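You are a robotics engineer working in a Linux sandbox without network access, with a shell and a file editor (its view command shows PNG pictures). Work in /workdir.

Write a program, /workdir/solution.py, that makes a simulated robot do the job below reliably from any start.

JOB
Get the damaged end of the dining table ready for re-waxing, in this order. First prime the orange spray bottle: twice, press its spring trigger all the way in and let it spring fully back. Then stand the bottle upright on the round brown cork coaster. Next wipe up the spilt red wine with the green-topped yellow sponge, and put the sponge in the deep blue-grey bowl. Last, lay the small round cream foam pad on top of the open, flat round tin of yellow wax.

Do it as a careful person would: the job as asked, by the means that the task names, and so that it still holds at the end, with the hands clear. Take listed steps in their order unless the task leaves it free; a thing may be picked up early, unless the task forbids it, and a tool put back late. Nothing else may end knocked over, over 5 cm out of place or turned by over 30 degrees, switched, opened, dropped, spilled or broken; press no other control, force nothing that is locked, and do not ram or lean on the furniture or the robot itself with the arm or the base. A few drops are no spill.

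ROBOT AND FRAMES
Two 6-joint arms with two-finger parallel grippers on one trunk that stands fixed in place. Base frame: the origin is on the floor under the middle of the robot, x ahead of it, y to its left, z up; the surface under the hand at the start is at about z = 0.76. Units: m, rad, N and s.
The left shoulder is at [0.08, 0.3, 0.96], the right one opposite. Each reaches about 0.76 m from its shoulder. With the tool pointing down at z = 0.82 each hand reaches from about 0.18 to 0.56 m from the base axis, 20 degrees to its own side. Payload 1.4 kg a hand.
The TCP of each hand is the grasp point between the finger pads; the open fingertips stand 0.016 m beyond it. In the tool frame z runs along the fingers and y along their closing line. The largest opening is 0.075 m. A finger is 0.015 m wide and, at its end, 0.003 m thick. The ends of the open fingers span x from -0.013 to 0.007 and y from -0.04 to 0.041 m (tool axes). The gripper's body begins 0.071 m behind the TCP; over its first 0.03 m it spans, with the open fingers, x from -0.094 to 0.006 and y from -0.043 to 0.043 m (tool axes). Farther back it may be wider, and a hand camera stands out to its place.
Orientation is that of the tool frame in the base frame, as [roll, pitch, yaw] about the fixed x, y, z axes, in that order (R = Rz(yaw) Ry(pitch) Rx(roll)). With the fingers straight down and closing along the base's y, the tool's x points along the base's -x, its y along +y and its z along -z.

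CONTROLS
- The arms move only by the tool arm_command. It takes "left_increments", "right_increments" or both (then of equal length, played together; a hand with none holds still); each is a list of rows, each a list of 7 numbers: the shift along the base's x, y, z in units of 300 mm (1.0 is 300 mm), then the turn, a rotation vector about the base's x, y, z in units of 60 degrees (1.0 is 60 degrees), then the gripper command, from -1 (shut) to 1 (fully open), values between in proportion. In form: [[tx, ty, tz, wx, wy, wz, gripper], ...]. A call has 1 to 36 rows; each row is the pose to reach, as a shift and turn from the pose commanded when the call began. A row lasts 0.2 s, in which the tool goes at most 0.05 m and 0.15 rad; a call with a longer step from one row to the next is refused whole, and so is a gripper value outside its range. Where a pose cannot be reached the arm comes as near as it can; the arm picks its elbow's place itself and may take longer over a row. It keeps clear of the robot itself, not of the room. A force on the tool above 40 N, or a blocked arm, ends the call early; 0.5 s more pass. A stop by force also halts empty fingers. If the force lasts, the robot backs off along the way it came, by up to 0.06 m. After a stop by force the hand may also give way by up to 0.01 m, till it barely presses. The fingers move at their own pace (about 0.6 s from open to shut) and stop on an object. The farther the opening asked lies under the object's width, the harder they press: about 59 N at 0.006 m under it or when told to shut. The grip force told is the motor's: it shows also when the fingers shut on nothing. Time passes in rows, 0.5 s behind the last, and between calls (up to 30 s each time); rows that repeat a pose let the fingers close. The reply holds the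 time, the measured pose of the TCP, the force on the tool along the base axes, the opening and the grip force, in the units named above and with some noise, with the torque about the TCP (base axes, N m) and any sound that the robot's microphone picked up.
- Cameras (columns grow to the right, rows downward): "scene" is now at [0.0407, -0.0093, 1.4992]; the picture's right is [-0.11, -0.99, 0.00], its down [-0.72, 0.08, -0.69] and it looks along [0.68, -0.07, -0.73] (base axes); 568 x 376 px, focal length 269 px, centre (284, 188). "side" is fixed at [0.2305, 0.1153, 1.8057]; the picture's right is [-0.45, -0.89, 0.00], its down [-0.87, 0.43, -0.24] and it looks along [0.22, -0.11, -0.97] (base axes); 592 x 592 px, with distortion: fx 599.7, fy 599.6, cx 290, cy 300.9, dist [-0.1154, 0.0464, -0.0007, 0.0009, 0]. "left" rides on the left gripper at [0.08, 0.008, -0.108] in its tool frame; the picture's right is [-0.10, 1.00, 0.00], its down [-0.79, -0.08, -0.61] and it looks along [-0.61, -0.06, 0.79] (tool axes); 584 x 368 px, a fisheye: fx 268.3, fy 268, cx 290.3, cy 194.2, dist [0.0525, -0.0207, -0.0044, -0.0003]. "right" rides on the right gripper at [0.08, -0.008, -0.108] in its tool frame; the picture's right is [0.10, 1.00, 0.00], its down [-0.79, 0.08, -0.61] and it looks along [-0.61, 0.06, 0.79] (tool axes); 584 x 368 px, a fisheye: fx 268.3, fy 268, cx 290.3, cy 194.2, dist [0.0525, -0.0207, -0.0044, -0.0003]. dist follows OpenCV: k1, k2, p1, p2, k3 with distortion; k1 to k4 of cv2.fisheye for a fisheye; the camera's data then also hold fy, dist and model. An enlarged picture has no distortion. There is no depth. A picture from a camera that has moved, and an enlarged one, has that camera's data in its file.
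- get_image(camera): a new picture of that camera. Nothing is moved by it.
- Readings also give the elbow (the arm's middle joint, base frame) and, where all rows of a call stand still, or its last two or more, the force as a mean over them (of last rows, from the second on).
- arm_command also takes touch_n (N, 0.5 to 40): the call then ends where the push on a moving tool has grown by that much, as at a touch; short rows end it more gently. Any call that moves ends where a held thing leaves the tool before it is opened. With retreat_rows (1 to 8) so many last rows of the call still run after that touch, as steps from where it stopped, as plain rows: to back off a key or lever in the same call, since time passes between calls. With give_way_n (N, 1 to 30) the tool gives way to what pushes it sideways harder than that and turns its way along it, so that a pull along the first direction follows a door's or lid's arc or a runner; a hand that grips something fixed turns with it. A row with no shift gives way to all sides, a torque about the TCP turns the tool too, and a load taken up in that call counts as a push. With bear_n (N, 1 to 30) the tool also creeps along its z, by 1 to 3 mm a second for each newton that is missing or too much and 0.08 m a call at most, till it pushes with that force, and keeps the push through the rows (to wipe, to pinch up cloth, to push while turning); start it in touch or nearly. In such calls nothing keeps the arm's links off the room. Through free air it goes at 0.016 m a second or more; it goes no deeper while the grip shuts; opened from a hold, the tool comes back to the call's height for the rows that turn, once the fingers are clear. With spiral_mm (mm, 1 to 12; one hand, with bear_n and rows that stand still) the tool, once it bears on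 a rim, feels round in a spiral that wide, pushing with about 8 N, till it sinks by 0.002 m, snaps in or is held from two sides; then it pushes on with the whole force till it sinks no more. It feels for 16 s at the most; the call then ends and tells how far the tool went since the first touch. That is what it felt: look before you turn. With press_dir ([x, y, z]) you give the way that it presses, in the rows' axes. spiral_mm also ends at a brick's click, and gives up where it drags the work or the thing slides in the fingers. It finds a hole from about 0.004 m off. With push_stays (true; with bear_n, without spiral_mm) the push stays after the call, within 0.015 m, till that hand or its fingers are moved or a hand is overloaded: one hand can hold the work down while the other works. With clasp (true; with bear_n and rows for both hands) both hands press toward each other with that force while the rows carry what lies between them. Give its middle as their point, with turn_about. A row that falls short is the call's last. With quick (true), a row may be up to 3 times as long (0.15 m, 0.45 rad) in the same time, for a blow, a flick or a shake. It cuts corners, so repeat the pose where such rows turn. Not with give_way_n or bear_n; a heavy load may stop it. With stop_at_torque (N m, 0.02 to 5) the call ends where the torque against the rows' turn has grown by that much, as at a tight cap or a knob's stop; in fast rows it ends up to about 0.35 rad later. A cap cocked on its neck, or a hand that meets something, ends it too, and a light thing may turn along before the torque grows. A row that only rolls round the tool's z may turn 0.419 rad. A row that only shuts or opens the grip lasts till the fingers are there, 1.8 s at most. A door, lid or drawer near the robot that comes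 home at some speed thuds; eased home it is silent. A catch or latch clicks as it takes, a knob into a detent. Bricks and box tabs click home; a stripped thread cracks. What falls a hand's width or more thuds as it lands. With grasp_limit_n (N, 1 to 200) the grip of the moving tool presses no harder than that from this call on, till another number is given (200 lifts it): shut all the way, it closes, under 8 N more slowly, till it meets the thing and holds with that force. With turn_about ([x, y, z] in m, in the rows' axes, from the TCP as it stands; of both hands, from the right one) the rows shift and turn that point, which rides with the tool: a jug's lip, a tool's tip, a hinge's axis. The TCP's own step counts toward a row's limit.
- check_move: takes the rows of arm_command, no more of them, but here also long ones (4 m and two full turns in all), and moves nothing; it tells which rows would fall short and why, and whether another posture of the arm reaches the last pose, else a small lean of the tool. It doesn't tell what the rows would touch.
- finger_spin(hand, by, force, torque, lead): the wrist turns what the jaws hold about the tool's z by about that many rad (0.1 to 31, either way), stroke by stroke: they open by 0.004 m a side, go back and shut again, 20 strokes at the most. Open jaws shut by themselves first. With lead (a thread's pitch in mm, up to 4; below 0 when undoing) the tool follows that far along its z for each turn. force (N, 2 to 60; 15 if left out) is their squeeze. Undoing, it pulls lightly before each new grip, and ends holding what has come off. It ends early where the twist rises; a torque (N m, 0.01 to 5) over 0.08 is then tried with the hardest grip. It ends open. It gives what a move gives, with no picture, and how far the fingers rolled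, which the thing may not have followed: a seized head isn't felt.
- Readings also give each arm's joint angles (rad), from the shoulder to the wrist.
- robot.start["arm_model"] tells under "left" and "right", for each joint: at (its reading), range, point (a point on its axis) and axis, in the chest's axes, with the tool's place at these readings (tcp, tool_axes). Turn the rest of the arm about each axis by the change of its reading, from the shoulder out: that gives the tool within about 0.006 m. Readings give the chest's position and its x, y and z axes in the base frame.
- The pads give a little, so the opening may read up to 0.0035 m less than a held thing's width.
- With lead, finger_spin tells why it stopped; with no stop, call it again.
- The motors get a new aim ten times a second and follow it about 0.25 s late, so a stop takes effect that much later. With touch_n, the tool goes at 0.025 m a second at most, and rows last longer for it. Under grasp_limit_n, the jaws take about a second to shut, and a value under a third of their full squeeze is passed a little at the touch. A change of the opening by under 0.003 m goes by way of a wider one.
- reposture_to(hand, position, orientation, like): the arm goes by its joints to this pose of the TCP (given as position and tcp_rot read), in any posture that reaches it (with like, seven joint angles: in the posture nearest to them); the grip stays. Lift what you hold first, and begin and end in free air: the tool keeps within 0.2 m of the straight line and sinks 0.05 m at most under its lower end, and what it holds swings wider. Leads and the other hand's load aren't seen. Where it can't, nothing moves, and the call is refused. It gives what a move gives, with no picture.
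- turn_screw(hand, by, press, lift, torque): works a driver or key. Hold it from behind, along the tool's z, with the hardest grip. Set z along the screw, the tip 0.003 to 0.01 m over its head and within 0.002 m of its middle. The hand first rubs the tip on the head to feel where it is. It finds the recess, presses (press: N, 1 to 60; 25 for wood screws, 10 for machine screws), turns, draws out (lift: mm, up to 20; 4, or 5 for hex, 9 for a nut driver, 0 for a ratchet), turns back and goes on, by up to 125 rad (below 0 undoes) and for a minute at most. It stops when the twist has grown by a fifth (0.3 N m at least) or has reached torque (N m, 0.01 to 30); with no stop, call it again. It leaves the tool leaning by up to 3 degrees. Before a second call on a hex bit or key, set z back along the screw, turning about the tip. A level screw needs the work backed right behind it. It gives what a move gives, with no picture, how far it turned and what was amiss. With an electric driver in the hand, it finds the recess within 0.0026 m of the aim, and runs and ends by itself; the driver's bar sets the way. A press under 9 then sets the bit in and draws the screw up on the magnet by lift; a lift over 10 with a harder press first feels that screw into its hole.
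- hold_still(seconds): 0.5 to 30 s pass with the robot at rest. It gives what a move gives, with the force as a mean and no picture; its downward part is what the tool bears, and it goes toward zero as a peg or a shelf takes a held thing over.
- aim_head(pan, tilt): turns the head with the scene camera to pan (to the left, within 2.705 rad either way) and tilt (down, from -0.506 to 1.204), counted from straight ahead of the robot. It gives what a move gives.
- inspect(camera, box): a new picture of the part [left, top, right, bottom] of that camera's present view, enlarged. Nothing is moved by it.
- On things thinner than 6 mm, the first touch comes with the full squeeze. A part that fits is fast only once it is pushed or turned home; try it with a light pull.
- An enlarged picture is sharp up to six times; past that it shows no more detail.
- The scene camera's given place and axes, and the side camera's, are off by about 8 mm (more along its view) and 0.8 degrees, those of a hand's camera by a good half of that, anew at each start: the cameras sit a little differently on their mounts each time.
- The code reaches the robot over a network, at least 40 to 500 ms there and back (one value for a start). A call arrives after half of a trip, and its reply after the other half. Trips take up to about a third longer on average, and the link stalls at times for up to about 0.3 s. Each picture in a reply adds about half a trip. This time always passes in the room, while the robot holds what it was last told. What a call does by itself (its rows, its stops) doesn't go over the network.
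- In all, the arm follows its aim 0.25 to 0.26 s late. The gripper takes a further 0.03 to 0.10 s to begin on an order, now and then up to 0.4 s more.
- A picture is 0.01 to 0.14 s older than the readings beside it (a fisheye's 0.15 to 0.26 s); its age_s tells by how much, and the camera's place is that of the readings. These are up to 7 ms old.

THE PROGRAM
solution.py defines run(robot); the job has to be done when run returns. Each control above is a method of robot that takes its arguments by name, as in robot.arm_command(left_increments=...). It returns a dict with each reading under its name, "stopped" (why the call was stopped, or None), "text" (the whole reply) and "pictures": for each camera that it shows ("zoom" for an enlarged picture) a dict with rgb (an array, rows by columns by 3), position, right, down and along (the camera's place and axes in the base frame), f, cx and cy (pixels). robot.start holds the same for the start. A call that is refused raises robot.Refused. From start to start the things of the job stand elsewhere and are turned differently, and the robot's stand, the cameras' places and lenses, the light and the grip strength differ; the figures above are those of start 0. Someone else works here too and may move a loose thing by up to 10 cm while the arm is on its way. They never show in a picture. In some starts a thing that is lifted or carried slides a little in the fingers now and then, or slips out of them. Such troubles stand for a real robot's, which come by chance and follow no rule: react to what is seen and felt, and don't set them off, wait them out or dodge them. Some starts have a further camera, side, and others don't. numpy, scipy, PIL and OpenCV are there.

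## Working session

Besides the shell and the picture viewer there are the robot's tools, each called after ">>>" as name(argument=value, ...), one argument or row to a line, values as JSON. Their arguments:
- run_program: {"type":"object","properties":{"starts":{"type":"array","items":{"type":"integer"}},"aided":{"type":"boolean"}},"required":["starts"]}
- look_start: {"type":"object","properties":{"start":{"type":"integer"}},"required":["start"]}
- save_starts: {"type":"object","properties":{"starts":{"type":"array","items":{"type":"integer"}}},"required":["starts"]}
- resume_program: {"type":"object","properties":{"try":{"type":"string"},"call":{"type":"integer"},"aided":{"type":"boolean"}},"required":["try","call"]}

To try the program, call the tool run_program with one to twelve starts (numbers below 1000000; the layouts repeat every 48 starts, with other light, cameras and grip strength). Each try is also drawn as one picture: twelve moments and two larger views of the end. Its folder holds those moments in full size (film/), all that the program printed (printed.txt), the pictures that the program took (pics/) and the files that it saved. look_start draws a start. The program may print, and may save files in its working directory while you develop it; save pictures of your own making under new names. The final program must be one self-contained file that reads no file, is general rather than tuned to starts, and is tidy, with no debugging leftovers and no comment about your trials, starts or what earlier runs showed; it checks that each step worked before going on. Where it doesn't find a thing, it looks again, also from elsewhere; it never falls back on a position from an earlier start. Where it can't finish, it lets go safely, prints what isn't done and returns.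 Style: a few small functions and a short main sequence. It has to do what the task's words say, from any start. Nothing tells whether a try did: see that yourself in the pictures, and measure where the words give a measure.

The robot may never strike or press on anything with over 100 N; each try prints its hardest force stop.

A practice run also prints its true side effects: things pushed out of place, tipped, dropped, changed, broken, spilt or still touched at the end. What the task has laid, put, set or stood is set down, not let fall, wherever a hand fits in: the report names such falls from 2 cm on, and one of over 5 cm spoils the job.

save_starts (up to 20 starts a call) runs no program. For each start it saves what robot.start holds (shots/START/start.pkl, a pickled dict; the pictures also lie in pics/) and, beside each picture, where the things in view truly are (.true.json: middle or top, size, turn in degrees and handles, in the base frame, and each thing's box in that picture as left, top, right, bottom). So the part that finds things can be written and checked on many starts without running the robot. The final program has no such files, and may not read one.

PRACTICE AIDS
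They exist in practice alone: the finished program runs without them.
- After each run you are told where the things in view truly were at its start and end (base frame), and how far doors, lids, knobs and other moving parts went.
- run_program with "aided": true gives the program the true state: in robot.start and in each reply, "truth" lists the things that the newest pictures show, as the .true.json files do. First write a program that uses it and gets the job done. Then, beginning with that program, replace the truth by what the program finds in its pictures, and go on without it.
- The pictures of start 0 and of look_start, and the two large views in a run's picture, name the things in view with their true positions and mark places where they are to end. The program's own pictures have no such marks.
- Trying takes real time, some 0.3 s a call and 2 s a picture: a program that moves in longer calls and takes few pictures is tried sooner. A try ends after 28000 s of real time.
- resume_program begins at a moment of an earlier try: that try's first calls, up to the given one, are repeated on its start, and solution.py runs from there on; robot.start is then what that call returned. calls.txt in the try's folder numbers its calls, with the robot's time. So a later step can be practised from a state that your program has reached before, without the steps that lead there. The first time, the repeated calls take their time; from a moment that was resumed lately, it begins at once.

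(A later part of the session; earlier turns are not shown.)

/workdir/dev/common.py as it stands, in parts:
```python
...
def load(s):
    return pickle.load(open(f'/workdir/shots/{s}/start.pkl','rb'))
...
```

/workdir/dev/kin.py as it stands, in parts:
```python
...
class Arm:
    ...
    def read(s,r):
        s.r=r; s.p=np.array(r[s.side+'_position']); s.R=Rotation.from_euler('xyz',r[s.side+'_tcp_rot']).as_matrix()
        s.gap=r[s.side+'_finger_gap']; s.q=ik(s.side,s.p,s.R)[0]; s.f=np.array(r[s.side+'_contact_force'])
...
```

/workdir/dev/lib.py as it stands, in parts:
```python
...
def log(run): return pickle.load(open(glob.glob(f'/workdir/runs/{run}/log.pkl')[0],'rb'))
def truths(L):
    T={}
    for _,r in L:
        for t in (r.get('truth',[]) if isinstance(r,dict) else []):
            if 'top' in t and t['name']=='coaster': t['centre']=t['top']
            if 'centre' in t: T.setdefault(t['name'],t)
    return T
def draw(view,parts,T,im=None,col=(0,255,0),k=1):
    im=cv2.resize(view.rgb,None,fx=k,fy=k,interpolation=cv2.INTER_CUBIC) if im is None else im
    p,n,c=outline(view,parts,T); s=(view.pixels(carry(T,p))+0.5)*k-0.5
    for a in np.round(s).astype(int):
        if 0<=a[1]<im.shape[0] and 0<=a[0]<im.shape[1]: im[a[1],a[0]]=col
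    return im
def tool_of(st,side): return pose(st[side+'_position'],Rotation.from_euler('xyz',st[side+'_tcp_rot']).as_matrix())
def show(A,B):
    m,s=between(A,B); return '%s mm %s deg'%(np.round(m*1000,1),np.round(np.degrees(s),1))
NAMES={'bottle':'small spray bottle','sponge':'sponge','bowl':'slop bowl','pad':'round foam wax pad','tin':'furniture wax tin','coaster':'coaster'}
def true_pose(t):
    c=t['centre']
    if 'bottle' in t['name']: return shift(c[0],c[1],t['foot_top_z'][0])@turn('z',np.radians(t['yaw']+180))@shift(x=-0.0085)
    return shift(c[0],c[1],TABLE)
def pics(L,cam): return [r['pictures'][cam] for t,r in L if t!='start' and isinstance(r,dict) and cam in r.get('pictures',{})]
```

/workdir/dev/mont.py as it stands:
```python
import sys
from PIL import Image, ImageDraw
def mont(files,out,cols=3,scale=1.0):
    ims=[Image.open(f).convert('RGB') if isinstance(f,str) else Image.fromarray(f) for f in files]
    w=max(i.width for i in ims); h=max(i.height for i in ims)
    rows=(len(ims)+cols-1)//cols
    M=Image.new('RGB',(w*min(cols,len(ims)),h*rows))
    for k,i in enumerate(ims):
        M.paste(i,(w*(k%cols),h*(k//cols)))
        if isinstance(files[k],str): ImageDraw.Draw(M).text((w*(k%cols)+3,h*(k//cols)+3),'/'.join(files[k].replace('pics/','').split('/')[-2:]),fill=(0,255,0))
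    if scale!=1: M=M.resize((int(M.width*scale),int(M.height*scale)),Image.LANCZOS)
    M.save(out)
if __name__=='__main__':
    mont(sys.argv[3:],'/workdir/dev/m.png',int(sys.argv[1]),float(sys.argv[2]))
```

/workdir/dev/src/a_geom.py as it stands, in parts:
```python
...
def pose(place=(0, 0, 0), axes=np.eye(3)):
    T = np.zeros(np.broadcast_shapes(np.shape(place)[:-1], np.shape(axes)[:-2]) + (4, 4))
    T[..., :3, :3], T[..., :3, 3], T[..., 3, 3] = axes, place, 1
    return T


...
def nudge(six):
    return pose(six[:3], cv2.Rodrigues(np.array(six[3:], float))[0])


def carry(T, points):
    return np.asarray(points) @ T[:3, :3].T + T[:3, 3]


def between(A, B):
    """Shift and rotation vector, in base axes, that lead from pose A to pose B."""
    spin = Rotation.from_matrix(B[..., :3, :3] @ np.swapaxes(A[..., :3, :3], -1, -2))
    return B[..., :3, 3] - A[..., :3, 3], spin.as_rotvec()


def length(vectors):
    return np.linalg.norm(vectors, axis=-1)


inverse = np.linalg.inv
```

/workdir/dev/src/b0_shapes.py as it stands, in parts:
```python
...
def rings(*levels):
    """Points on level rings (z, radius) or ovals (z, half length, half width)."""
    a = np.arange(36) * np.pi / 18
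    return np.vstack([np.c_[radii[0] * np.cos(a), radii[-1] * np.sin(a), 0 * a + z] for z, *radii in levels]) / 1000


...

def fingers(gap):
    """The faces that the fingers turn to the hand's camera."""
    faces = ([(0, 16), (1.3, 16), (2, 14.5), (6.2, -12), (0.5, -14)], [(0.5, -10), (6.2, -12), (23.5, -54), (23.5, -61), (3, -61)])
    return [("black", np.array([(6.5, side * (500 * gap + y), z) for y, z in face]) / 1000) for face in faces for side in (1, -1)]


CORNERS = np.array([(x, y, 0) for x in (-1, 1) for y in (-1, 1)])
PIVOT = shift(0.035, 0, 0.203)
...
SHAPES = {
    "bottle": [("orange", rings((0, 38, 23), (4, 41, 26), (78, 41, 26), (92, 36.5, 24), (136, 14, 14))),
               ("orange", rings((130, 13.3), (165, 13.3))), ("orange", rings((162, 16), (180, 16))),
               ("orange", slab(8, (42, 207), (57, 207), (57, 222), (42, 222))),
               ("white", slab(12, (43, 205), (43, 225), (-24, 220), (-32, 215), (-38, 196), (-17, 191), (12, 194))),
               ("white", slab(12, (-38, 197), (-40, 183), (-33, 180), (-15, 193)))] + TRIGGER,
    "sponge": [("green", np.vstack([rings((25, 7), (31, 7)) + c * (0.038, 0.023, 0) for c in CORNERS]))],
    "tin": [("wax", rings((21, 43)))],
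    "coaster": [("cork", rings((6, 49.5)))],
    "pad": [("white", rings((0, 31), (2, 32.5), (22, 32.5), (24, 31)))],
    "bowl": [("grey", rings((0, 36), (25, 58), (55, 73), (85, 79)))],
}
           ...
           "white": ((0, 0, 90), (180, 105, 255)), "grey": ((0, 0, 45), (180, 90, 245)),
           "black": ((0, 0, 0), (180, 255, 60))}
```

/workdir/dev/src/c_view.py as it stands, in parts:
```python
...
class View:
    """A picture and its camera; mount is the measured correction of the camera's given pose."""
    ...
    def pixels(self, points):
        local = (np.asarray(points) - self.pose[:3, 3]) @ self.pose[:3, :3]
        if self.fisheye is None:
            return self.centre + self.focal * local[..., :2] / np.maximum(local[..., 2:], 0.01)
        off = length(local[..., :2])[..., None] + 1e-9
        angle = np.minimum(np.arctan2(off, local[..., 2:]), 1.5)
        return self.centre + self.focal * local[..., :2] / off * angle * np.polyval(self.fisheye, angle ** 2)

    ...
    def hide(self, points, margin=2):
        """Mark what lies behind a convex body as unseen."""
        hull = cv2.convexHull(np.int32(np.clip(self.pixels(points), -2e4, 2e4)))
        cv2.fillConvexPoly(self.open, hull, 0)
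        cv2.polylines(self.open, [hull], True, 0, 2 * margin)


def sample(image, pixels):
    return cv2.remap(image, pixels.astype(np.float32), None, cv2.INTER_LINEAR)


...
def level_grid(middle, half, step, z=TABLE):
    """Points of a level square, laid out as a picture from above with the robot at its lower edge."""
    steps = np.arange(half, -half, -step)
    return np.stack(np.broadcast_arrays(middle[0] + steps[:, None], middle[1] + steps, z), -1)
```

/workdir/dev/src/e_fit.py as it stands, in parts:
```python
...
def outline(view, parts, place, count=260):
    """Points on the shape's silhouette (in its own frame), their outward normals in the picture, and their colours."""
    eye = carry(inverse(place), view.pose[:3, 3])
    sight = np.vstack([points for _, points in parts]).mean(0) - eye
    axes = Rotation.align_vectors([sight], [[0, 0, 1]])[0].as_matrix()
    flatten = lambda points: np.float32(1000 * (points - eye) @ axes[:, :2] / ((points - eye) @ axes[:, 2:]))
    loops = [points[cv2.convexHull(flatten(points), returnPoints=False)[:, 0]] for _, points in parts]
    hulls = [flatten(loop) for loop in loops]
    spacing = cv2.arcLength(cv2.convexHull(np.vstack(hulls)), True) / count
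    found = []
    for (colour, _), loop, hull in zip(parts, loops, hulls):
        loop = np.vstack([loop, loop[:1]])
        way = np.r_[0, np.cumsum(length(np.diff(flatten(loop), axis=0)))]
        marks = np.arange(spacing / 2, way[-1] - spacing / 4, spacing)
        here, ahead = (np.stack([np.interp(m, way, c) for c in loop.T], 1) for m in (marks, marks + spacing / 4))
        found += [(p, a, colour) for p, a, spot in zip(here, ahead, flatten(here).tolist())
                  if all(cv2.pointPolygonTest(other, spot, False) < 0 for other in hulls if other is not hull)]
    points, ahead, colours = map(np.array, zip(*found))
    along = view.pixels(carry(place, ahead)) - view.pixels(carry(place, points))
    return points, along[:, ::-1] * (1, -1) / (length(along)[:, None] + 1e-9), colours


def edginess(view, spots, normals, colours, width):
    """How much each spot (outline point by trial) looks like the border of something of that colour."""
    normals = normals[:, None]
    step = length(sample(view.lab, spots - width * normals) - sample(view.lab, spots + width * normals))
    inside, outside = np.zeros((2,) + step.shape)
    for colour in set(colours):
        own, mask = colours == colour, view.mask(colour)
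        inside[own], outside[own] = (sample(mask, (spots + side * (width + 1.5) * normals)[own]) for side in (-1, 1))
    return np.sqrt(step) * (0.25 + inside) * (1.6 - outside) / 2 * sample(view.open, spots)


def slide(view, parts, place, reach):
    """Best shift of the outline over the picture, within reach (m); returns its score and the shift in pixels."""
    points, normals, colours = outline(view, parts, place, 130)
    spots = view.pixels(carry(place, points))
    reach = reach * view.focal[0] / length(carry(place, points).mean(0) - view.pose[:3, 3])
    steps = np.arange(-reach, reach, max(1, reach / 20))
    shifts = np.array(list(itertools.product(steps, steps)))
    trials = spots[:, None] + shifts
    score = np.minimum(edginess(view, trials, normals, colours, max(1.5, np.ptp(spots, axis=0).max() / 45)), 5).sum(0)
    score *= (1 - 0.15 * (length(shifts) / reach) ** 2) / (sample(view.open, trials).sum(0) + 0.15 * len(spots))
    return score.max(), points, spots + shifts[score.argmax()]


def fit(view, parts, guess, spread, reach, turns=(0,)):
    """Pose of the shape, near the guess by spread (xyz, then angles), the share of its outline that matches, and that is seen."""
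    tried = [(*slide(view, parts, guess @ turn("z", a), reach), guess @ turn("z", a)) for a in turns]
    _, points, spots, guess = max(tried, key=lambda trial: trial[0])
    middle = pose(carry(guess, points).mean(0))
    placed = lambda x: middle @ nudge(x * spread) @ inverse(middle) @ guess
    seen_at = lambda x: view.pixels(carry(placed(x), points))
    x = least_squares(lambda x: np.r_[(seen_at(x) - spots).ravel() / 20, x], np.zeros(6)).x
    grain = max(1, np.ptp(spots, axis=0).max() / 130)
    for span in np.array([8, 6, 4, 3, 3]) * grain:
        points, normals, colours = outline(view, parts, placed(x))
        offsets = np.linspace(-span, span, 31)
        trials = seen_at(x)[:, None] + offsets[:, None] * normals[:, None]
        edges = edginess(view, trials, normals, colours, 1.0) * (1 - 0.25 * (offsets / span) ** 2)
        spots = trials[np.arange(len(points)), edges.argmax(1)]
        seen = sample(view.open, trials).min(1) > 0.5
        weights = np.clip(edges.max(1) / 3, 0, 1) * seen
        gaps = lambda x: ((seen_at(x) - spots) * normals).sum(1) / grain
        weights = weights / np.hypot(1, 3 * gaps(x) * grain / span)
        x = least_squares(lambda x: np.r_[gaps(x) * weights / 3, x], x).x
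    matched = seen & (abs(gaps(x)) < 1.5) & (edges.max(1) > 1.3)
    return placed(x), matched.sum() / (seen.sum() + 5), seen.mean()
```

View /workdir/dev/m.png

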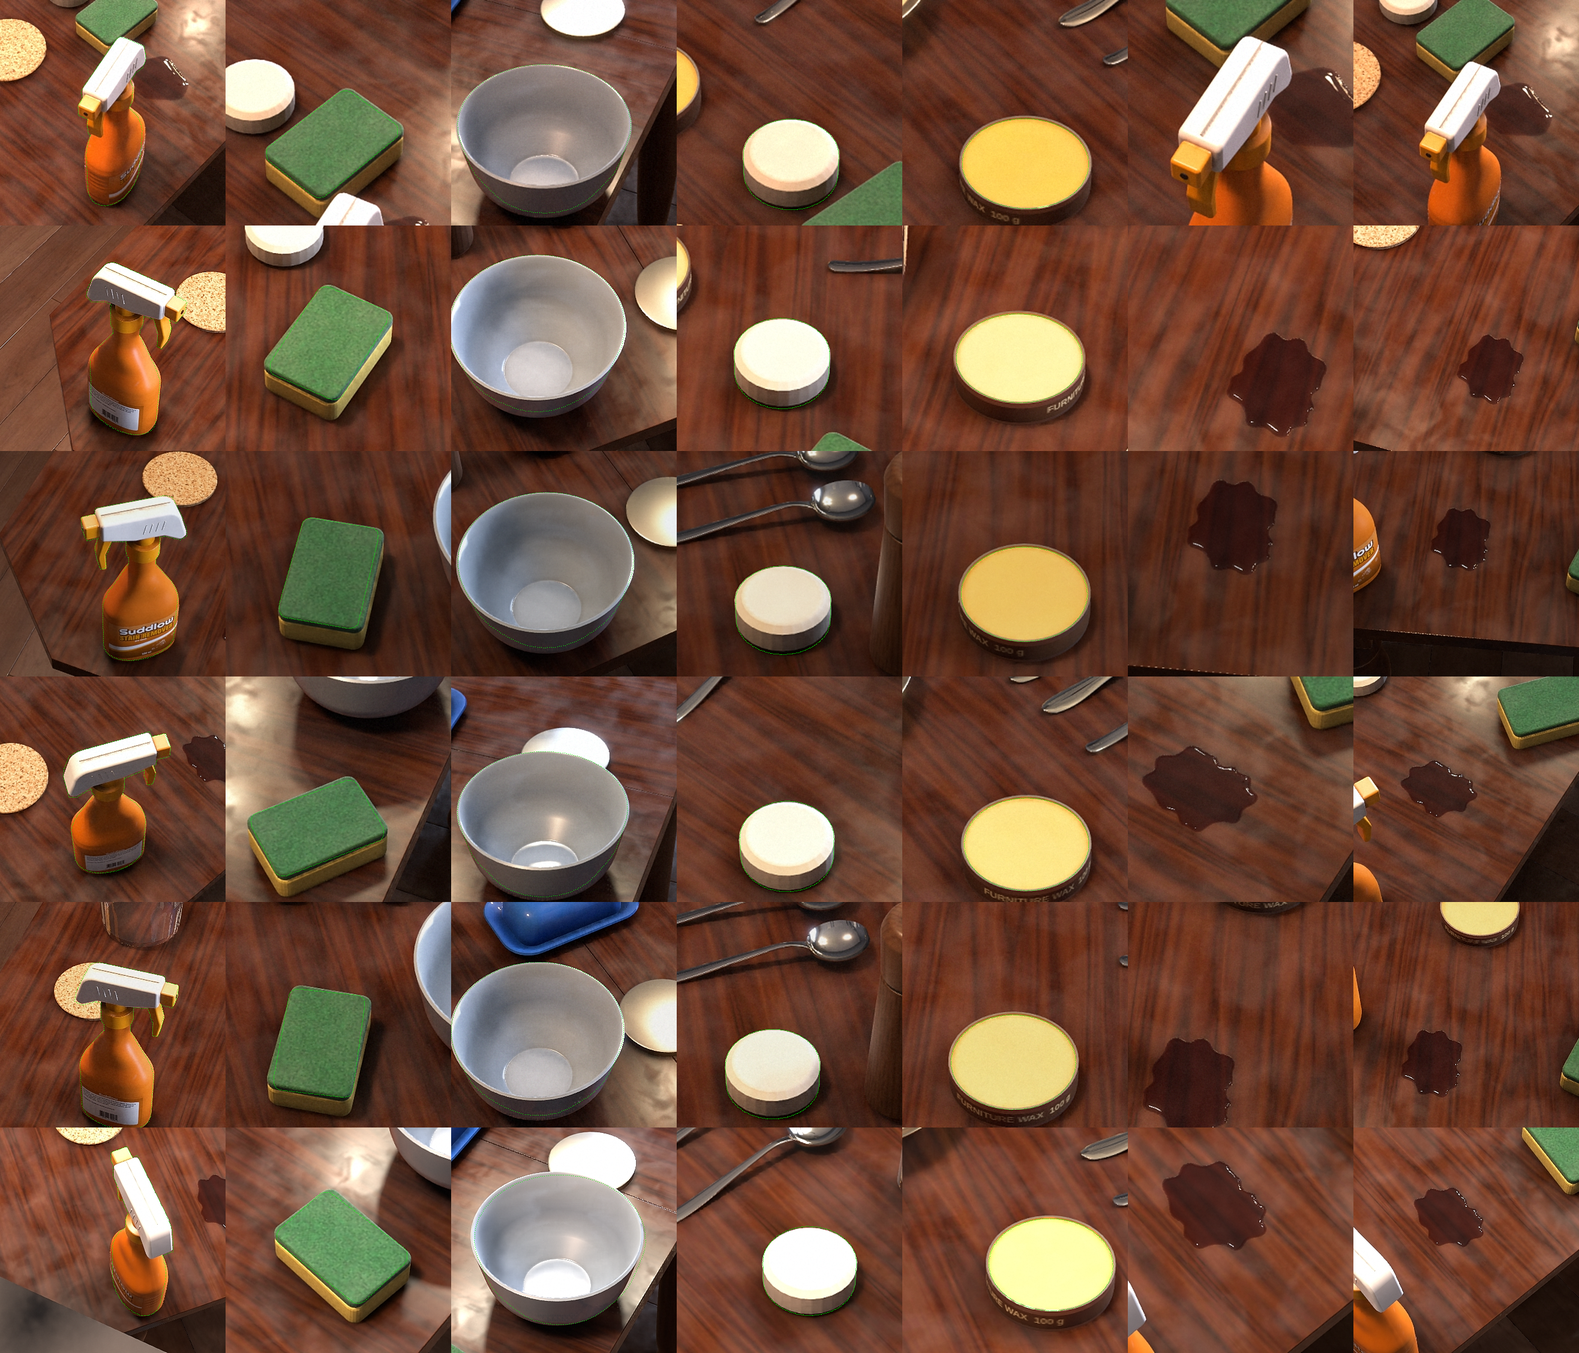

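```bash
cd /workdir/dev; cat > t.py <<'E'
exec(open('lib.py').read())
M=pickle.load(open('mounts.pkl','rb'))
D={n:[] for n in NAMES}
for s in M:
    L=log(f'008_start{s}'); T=truths(L)
    for (n,N),p in zip(NAMES.items(),pics(L,'zoom')):
        v=View(p,M[s]); G=true_pose(T[N])
        if n=='sponge': G=fit(v,SHAPES[n],G,[0.03,0.03,0.001,0.005,0.005,0.5],0.02,np.arange(8)*np.pi/8)[0]
        D[n].append((v,G))
def score(n,parts):
    out=[]
    for v,G in D[n][:10]:
        P,m,_=fit(v,parts,G,[0.03,0.03,0.001,0.005,0.005,0.5],0.003)
        p,nr,c=outline(v,parts,P); out.append((edginess(v,v.pixels(carry(P,p))[:,None],nr,c,1.0).mean(),m,length(between(G,P)[0])*1e3))
    return np.mean(out,0)
F={'sponge':(lambda a,b,r,z:[("green", np.vstack([rings((z, r), (30,r),(32, r-2)) + c * ((a-r)/1e3,(b-r)/1e3, 0) for c in CORNERS]))],[45,30,7,25],[1,1,1,1]),
'pad':(lambda r,b,h:[("white", rings((0, r-b), (h, r), (24-h, r), (24, r-b)))],[32.5,3,3],[.5,1,1]),
'bowl':(lambda a,b,c,d,e:[("grey", rings((0, 36), (12,a),(25,b), (40,c), (60,d), (85,e)))],[50,62,71,76,79],[2,2,1,1,1])}
for n,(f,x,st) in F.items():
    best=score(n,f(*x))
    for it in range(4):
        ch=False
        for i in range(len(x)):
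            for sg in (1,-1):
                y=list(x); y[i]+=sg*st[i]; sc=score(n,f(*y))
                if sc[0]>best[0]+1e-3: best,x,ch=sc,y,True; break
        if not ch: break
    print(n,x,best)
E
time python3 t.py
```

```text
sponge [47, 32, 7, 24] [4.475 0.944 1.152]
pad [32.5, 4, 3] [4.347 0.735 0.781]
bowl [50, 62, 71, 75, 80] [3.468 0.828 0.9  ]
real	0m53.775s
user	0m53.013s
sys	0m2.082s
```

```bash
cd /workdir/dev; python3 - <<'E'
s=open('src/b0_shapes.py').read()
s=s.replace('rings((25, 7), (31, 7)) + c * (0.038, 0.023, 0)','rings((24, 7), (30, 7), (32, 5)) + c * (0.04, 0.025, 0)')
s=s.replace('rings((0, 31), (2, 32.5), (22, 32.5), (24, 31))','rings((0, 28.5), (3, 32.5), (21, 32.5), (24, 28.5))')
s=s.replace('rings((0, 36), (25, 58), (55, 73), (85, 79))','rings((0, 36), (12, 50), (25, 62), (40, 71), (60, 75.5), (85, 80))')
open('src/b0_shapes.py','w').write(s)
E
cat > t.py <<'E'
exec(open('lib.py').read())
M=pickle.load(open('mounts.pkl','rb'))
ims=[]
for s in M:
    L=log(f'008_start{s}'); o=[]
    for side in('left','right'):
        r=[r for t,r in L if t=='get_image' and side in r['pictures']][0]
        v=View(r['pictures'][side]); T=tool_of(r['state'],side)
        v.hide(carry(T,CORNERS[:,[2,0,1]]*(0,0.08,0.005)+(0.0065,0,-0.064)))
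        P,m,seen=fit(v,fingers(r['state'][side+'_finger_gap']),T,[0.006]*3+[0.012]*3,0.02)
        o.append('%s %.2f'%(show(np.eye(4),inverse(T)@P),m))
        if len(ims)<6: ims.append(draw(v,fingers(0.075),P))
    print(s,*o)
for s in (1,5,14):
    L=log(f'008_start{s}'); T=truths(L); v=View(pics(L,'zoom')[3],M[s]); G=true_pose(T[NAMES['pad']])
    P,m,_=fit(v,SHAPES['pad'],G,[0.03,0.03,0.001,0.005,0.005,0.5],0.003)
    c=(v.pixels(carry(P,[0,0,0.012]))*2).astype(int)
    ims.append(draw(v,SHAPES['pad'],P,k=2)[c[1]-184:c[1]+184,c[0]-250:c[0]+250])
mont(ims,'m.png',3,1)
E
python3 t.py
```

```text
1 [-2.5  4.9 -1.6] mm [-0. -0. -0.] deg 0.12 [-3.5  3.2 -1.1] mm [-0.  0. -0.] deg 0.01
3 [3.8 4.1 2.7] mm [-0.  0. -0.] deg 0.35 [-0.   4.6 -4.3] mm [ 0.1 -0.  -0.1] deg 0.42
5 [ 2.7 -0.4 -1.3] mm [ 0.   0.1 -0.1] deg 0.83 [ 3.3  0.2 -3.1] mm [-0.  -0.   0.1] deg 0.65
10 [-3.4 -1.9 -1.9] mm [-0. -0.  0.] deg 0.18 [ 3.7  1.9 -1.6] mm [-0. -0.  0.] deg 0.35
14 [ 5.1 -0.  -7.9] mm [0. 0. 0.] deg 0.76 [-3.5  0.4  1.7] mm [ 0.  -0.1  0.1] deg 0.75
22 [-3.2 -1.8 -1. ] mm [-0.  0.  0.] deg 0.12 [-8.3 -4.2 -8.3] mm [-0.  0.  0.] deg 0.06
28 [ 0.4 -3.1 -1.4] mm [-0.1  0.   0. ] deg 0.76 [-2.7 -2.  -2.2] mm [-0.1 -0.1  0.2] deg 0.91
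32 [-1.  -7.1 -0.9] mm [0. 0. 0.] deg 0.00 [ -9.   -3.4 -11.6] mm [-0.  0.  0.] deg 0.12
34 [ 1.6  1.7 -1.8] mm [0.1 0.  0. ] deg 0.70 [ 0.5 -1.7  0.6] mm [ 0.1 -0.  -0.1] deg 0.80
40 [ 2.9 -0.3 -2. ] mm [-0.2  0.   0.2] deg 0.60 [-1.8  0.8  2.3] mm [ 0.1 -0.  -0.1] deg 0.89
41 [-1.   4.1 -0.7] mm [ 0. -0. -0.] deg 0.03 [-8.3 -3.3 -9.7] mm [-0.  0.  0.] deg 0.10
45 [-1.4  0.9 -0.2] mm [-0.1  0.  -0. ] deg 0.83 [ 2.4  3.3 -0.7] mm [0.  0.  0.1] deg 0.74
```

View /workdir/dev/m.png

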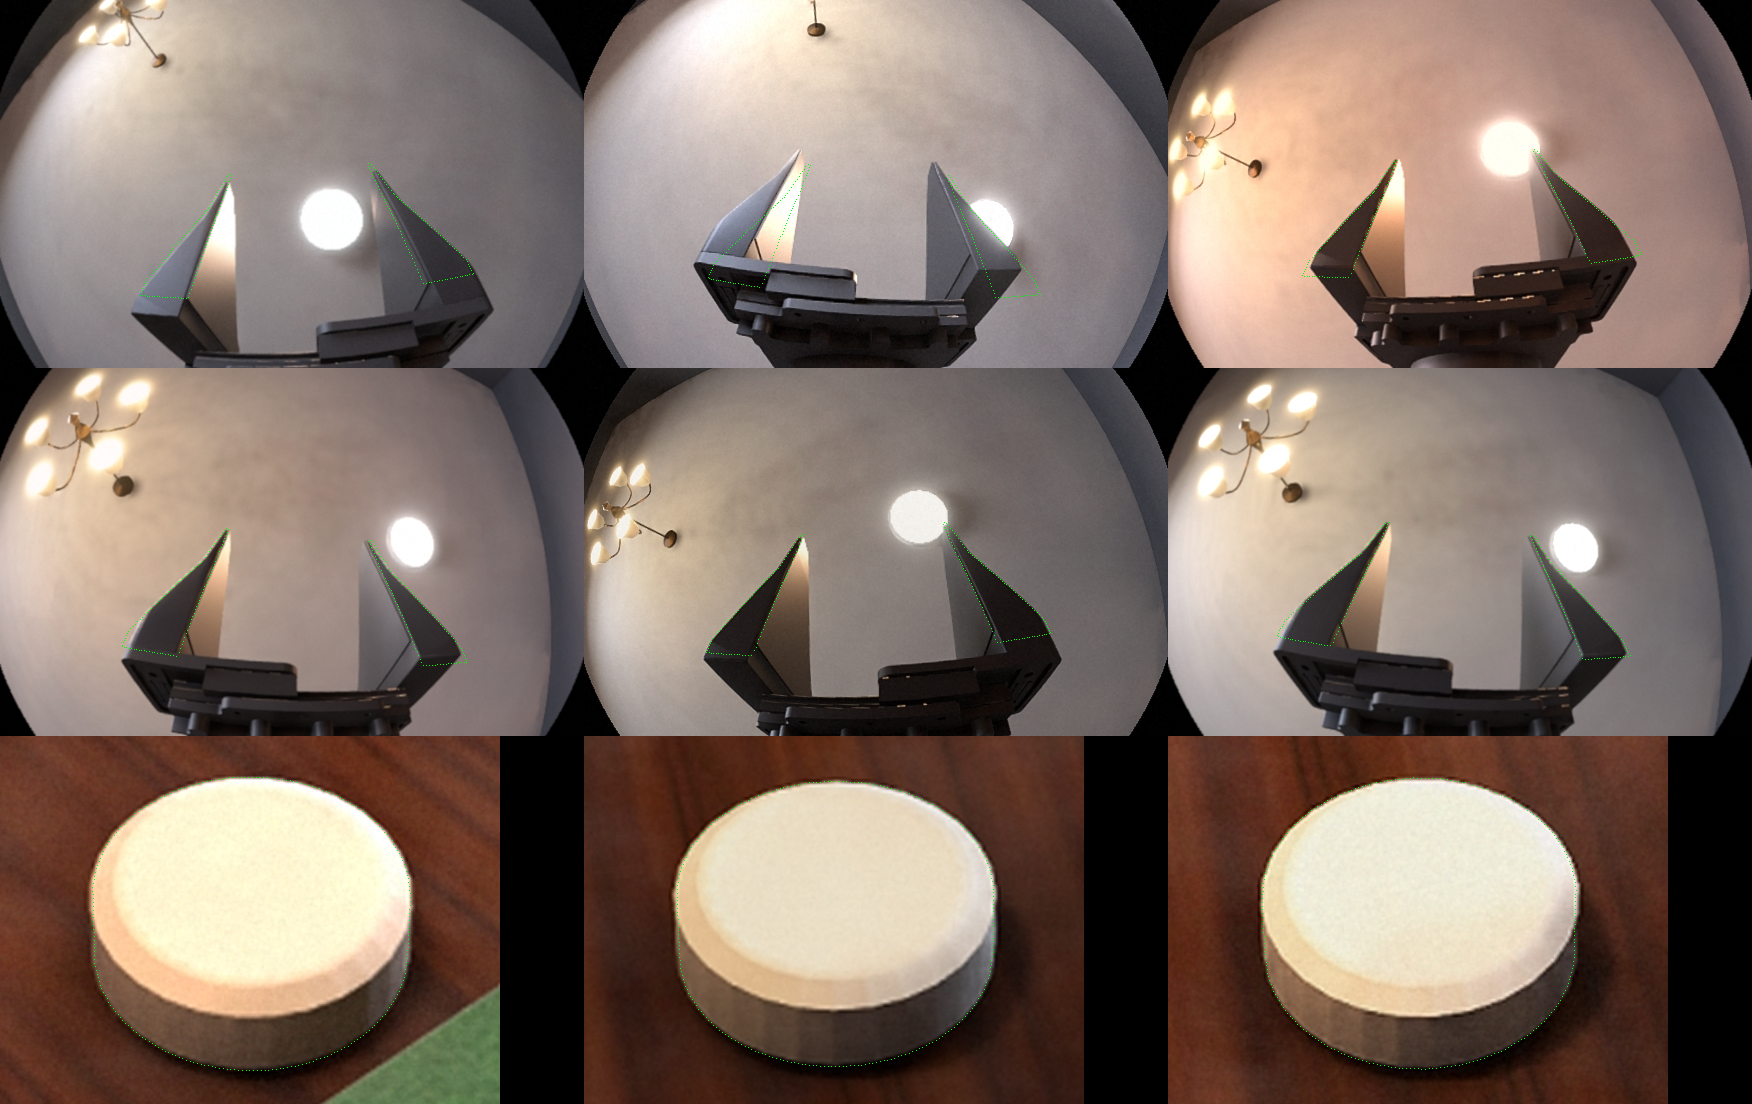

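```bash
cd /workdir/dev; python3 - <<'E'
s=open('src/e_fit.py').read()
a=s.index('def slide'); b=s.index('    grain = max')
s=s[:a]+'''def slide(view, parts, place, reach):
    """Score and pose for the best shift of the shape across the line of sight, within reach."""
    points, normals, colours = outline(view, parts, place, 130)
    points = carry(place, points)
    across = Rotation.align_vectors([points.mean(0) - view.pose[:3, 3]], [[0, 0, 1]])[0].as_matrix()[:, :2]
    shifts = np.array(list(itertools.product(np.linspace(-reach, reach, 41), repeat=2))) @ across.T
    trials = view.pixels(points[:, None] + shifts)
    width = max(1.5, length(trials[:, 1] - trials[:, 0]).mean(), np.ptp(trials[:, 0], axis=0).max() / 90)
    score = np.minimum(edginess(view, trials, normals, colours, width), 5).sum(0)
    score *= (1 - 0.15 * (length(shifts) / reach) ** 2) / (sample(view.open, trials).sum(0) + 0.15 * len(points))
    return score.max(), pose(shifts[score.argmax()]) @ place


def fit(view, parts, guesses, spread, reach):
    """The shape's pose, near one of the guesses by spread (xyz, angles); the share of its outline that matches, and is seen."""
    _, slid, guess = max(((*slide(view, parts, guess, reach), guess) for guess in guesses), key=lambda trial: trial[0])
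    points = outline(view, parts, slid)[0]
    middle, spots = pose(carry(guess, points).mean(0)), view.pixels(carry(slid, points))
    placed = lambda x: middle @ nudge(x * spread) @ inverse(middle) @ guess
    seen_at = lambda x: view.pixels(carry(placed(x), points))
    x = least_squares(lambda x: np.r_[(seen_at(x) - spots).ravel() / 20, x], np.zeros(6)).x
'''+s[b:]
s=s.replace("(1.6 - outside)","(1.6 - 0.7 * outside)").replace("if all(cv2.point","if colour and all(cv2.point")
s=s.replace("grain = max(1, np.ptp(spots, axis=0).max() / 130)","grain = max(1, np.ptp(spots, axis=0).min() / 110)")
open('src/e_fit.py','w').write(s)
s=open('src/b0_shapes.py').read()
a=s.index('def fingers'); b=s.index('CORNERS =')
s=s[:a]+'''FINGER_FACE = [("any", [(0, 16), (1.3, 16), (2, 14.5), (6.2, -12), (0.5, -14)]),
               ("any", [(0.5, -10), (6.2, -12), (22, -50), (2.5, -50)]), ("", [(0, -48), (26, -48), (26, -61), (0, -61)])]


def fingers(gap):
    """The faces that the fingers turn to the hand's camera."""
    return [(colour, np.array([(6.5, side * (500 * gap + y), z) for y, z in face]) / 1000)
            for colour, face in FINGER_FACE for side in (1, -1)]


'''+s[b:]
s=s.replace('"black": ((0, 0, 0), (180, 255, 60))','"any": ((0, 0, 0), (180, 255, 255))')
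open('src/b0_shapes.py','w').write(s)
E
cat > t.py <<'E'
exec(open('lib.py').read())
M=pickle.load(open('mounts.pkl','rb'))
ims=[]
for s in M:
    L=log(f'008_start{s}'); o=[]
    for side in('left','right'):
        r=[r for t,r in L if t=='get_image' and side in r['pictures']][0]
        v=View(r['pictures'][side]); T=tool_of(r['state'],side)
        G=pose(np.outer(np.linspace(-0.012,0.012,7),v.pose[:3,2]))@T
        P,m,seen=fit(v,fingers(r['state'][side+'_finger_gap']),G,[0.006]*3+[0.012]*3,0.016)
        o.append('%s %.2f'%(show(np.eye(4),inverse(T)@P),m))
        ims.append((m,draw(v,fingers(0.075),P,k=2)[260:660,200:1000]))
    print(s,*o)
mont([i for m,i in sorted(ims,key=lambda x:x[0])[:6]],'m.png',2,1)
E
python3 t.py
```

```text
1 [-0.6  5.6 -9.5] mm [ 0.  -0.2 -0.3] deg 0.84 [ 0.5 -3.8  6.2] mm [-0.1 -0.1  0. ] deg 0.90
3 [1.8 3.4 9.9] mm [ 0.2  0.1 -0.4] deg 0.93 [-0.3  4.9 -4.6] mm [-0.1 -0.3  0. ] deg 0.87
5 [ 2.9 -0.5 -2.1] mm [ 0.1  0.  -0.3] deg 0.90 [ 2.7  0.3 -2.2] mm [-0.3 -0.2  0.3] deg 0.83
10 [-5.1 -2.7  2.6] mm [-0.2 -0.2 -0.2] deg 0.89 [ 4.7  2.1 -6.4] mm [ 0.  -0.1  0.1] deg 0.74
14 [  6.2   0.2 -12. ] mm [-0.  -0.   0.1] deg 0.82 [-6.6 -0.1  9.8] mm [ 0.1 -0.2 -0.2] deg 0.96
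22 [ 1.3 -5.1 -1.5] mm [-0.2 -0.1  0.3] deg 0.92 [ 1.9 -1.5 -3.5] mm [-0.1 -0.1  0.2] deg 0.76
28 [-0.1 -3.4 -0.9] mm [-0.1 -0.1 -0.2] deg 0.94 [-4.7 -2.5  2.9] mm [-0.2 -0.3 -0.2] deg 0.94
32 [10.1 -2.5 -9. ] mm [-0.1 -0.3 -0. ] deg 0.84 [ 5.7  2.3 -5.4] mm [-0.2 -0.   0. ] deg 0.84
34 [ 2.8  1.3 -6. ] mm [ 0.3 -0.2 -0.3] deg 0.73 [ 0.3 -1.7  0.9] mm [ 0.1 -0.1 -0.1] deg 0.90
40 [ 3.9 -1.2 -4.8] mm [ 0.1 -0.  -0.3] deg 0.76 [-2.1  0.8  3.2] mm [ 0.1 -0.  -0.1] deg 0.94
41 [  7.7  -0.5 -12.5] mm [ 0.  -0.2  0.1] deg 0.90 [ 5.5  2.1 -2.9] mm [ 0.1 -0.1 -0.1] deg 0.88
45 [-2.2  0.6  1.7] mm [-0.  -0.1 -0.2] deg 0.92 [0.7 2.9 3.6] mm [ 0.1 -0.  -0.2] deg 0.92
```

View /workdir/dev/m.png

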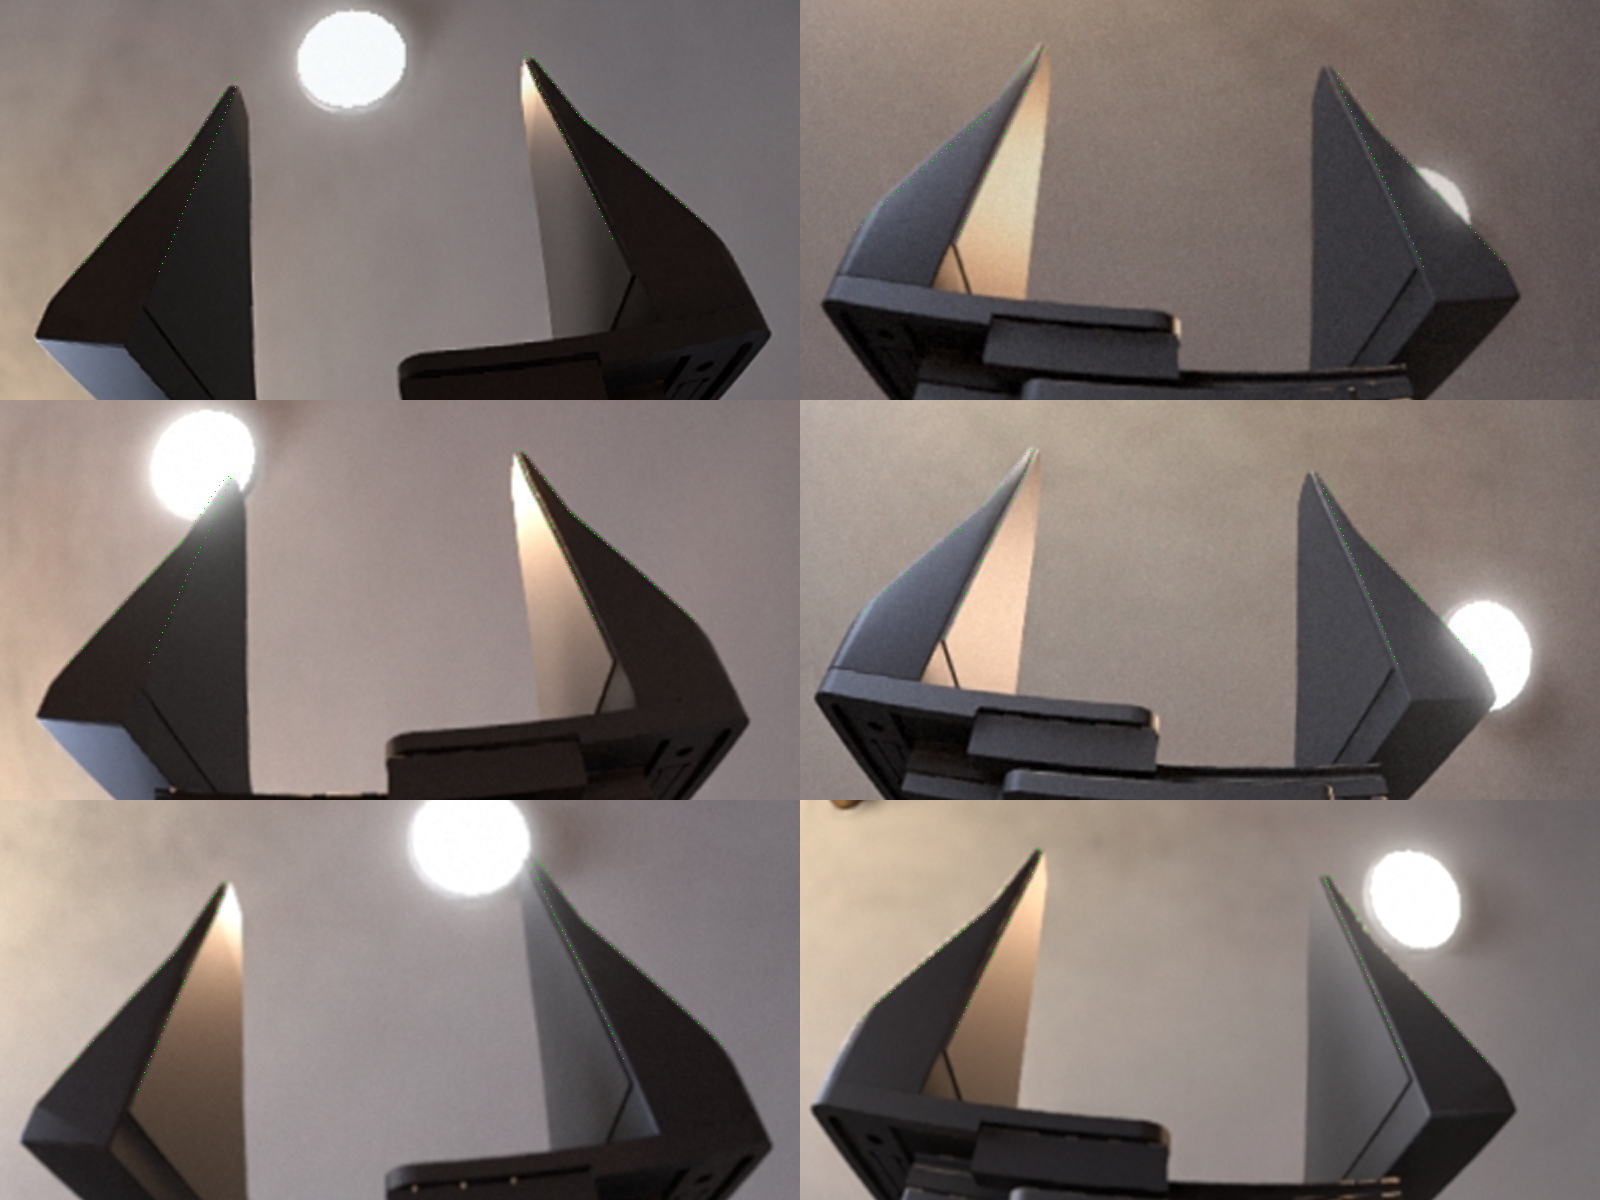

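```bash
cd /workdir/dev; cat > t.py <<'E'
exec(open('lib.py').read())
for s in (2,7,34,40):
    L=log(f'006_start{s}')
    for side in('left','right'):
        o=[]
        for k in ('open','half'):
            i=[i for i,(t,r) in enumerate(L) if t==k+side][0]; st=L[i-1][1]
            v=View(L[i][1]['pictures'][side]); T=tool_of(st,side)
            G=pose(np.outer(np.linspace(-0.018,0.018,9),v.pose[:3,2]))@T
            P,m,seen=fit(v,fingers(st[side+'_finger_gap']),G,[0.008]*3+[0.012]*3,0.016)
            o.append('%s %.2f'%(show(np.eye(4),inverse(T)@P),m))
        print(s,*o)
ims=[]
M=pickle.load(open('mounts.pkl','rb'))
for s in M:
    L=log(f'008_start{s}'); T=truths(L); v=View(pics(L,'zoom')[-1],M[s])
    c=(np.array(T['sponge']['centre'])+T['small spray bottle']['centre'])[:2]/2
    ims.append(v.colours(level_grid(c,0.13,0.001)))
mont(ims,'m.png',6,1)
E
python3 t.py
```

```text
2 [-0.4 -1.2  9.3] mm [-0.  -0.1  0.1] deg 0.91 [ 0.1 -1.1  8.8] mm [-0.1 -0.1  0.1] deg 0.94
2 [ 6.1  0.7 -6.1] mm [ 0.1 -0.2 -0.1] deg 0.93 [ 5.9  0.8 -6. ] mm [ 0.  -0.2 -0.1] deg 0.93
7 [ 4.7 -3.5  6.7] mm [ 0.2 -0.1 -0.2] deg 0.89 [ 5.2 -3.1  7. ] mm [ 0.2 -0.1 -0.1] deg 0.91
7 [ 1.4 -1.8 -3.2] mm [-0.2 -0.2  0.1] deg 0.91 [ 1.9 -1.7 -4.1] mm [-0.2 -0.2  0.1] deg 0.93
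34 [ 3.2  0.9 -5.6] mm [ 0.3 -0.2 -0.2] deg 0.72 [ 3.5  1.1 -4.8] mm [ 0.2 -0.1 -0.1] deg 0.72
34 [ 1.3 -1.8  0.8] mm [ 0.1 -0.1 -0.1] deg 0.77 [ 1.3 -1.8  1.4] mm [ 0.1 -0.1 -0.1] deg 0.76
40 [ 3.6 -0.9 -1.2] mm [ 0.1  0.  -0. ] deg 0.74 [ 4.1 -0.6 -2. ] mm [ 0.1 -0.   0. ] deg 0.77
40 [-2.3  0.9  2.1] mm [ 0. -0. -0.] deg 0.66 [-2.3  1.1  2. ] mm [ 0.  -0.1 -0.1] deg 0.72
```

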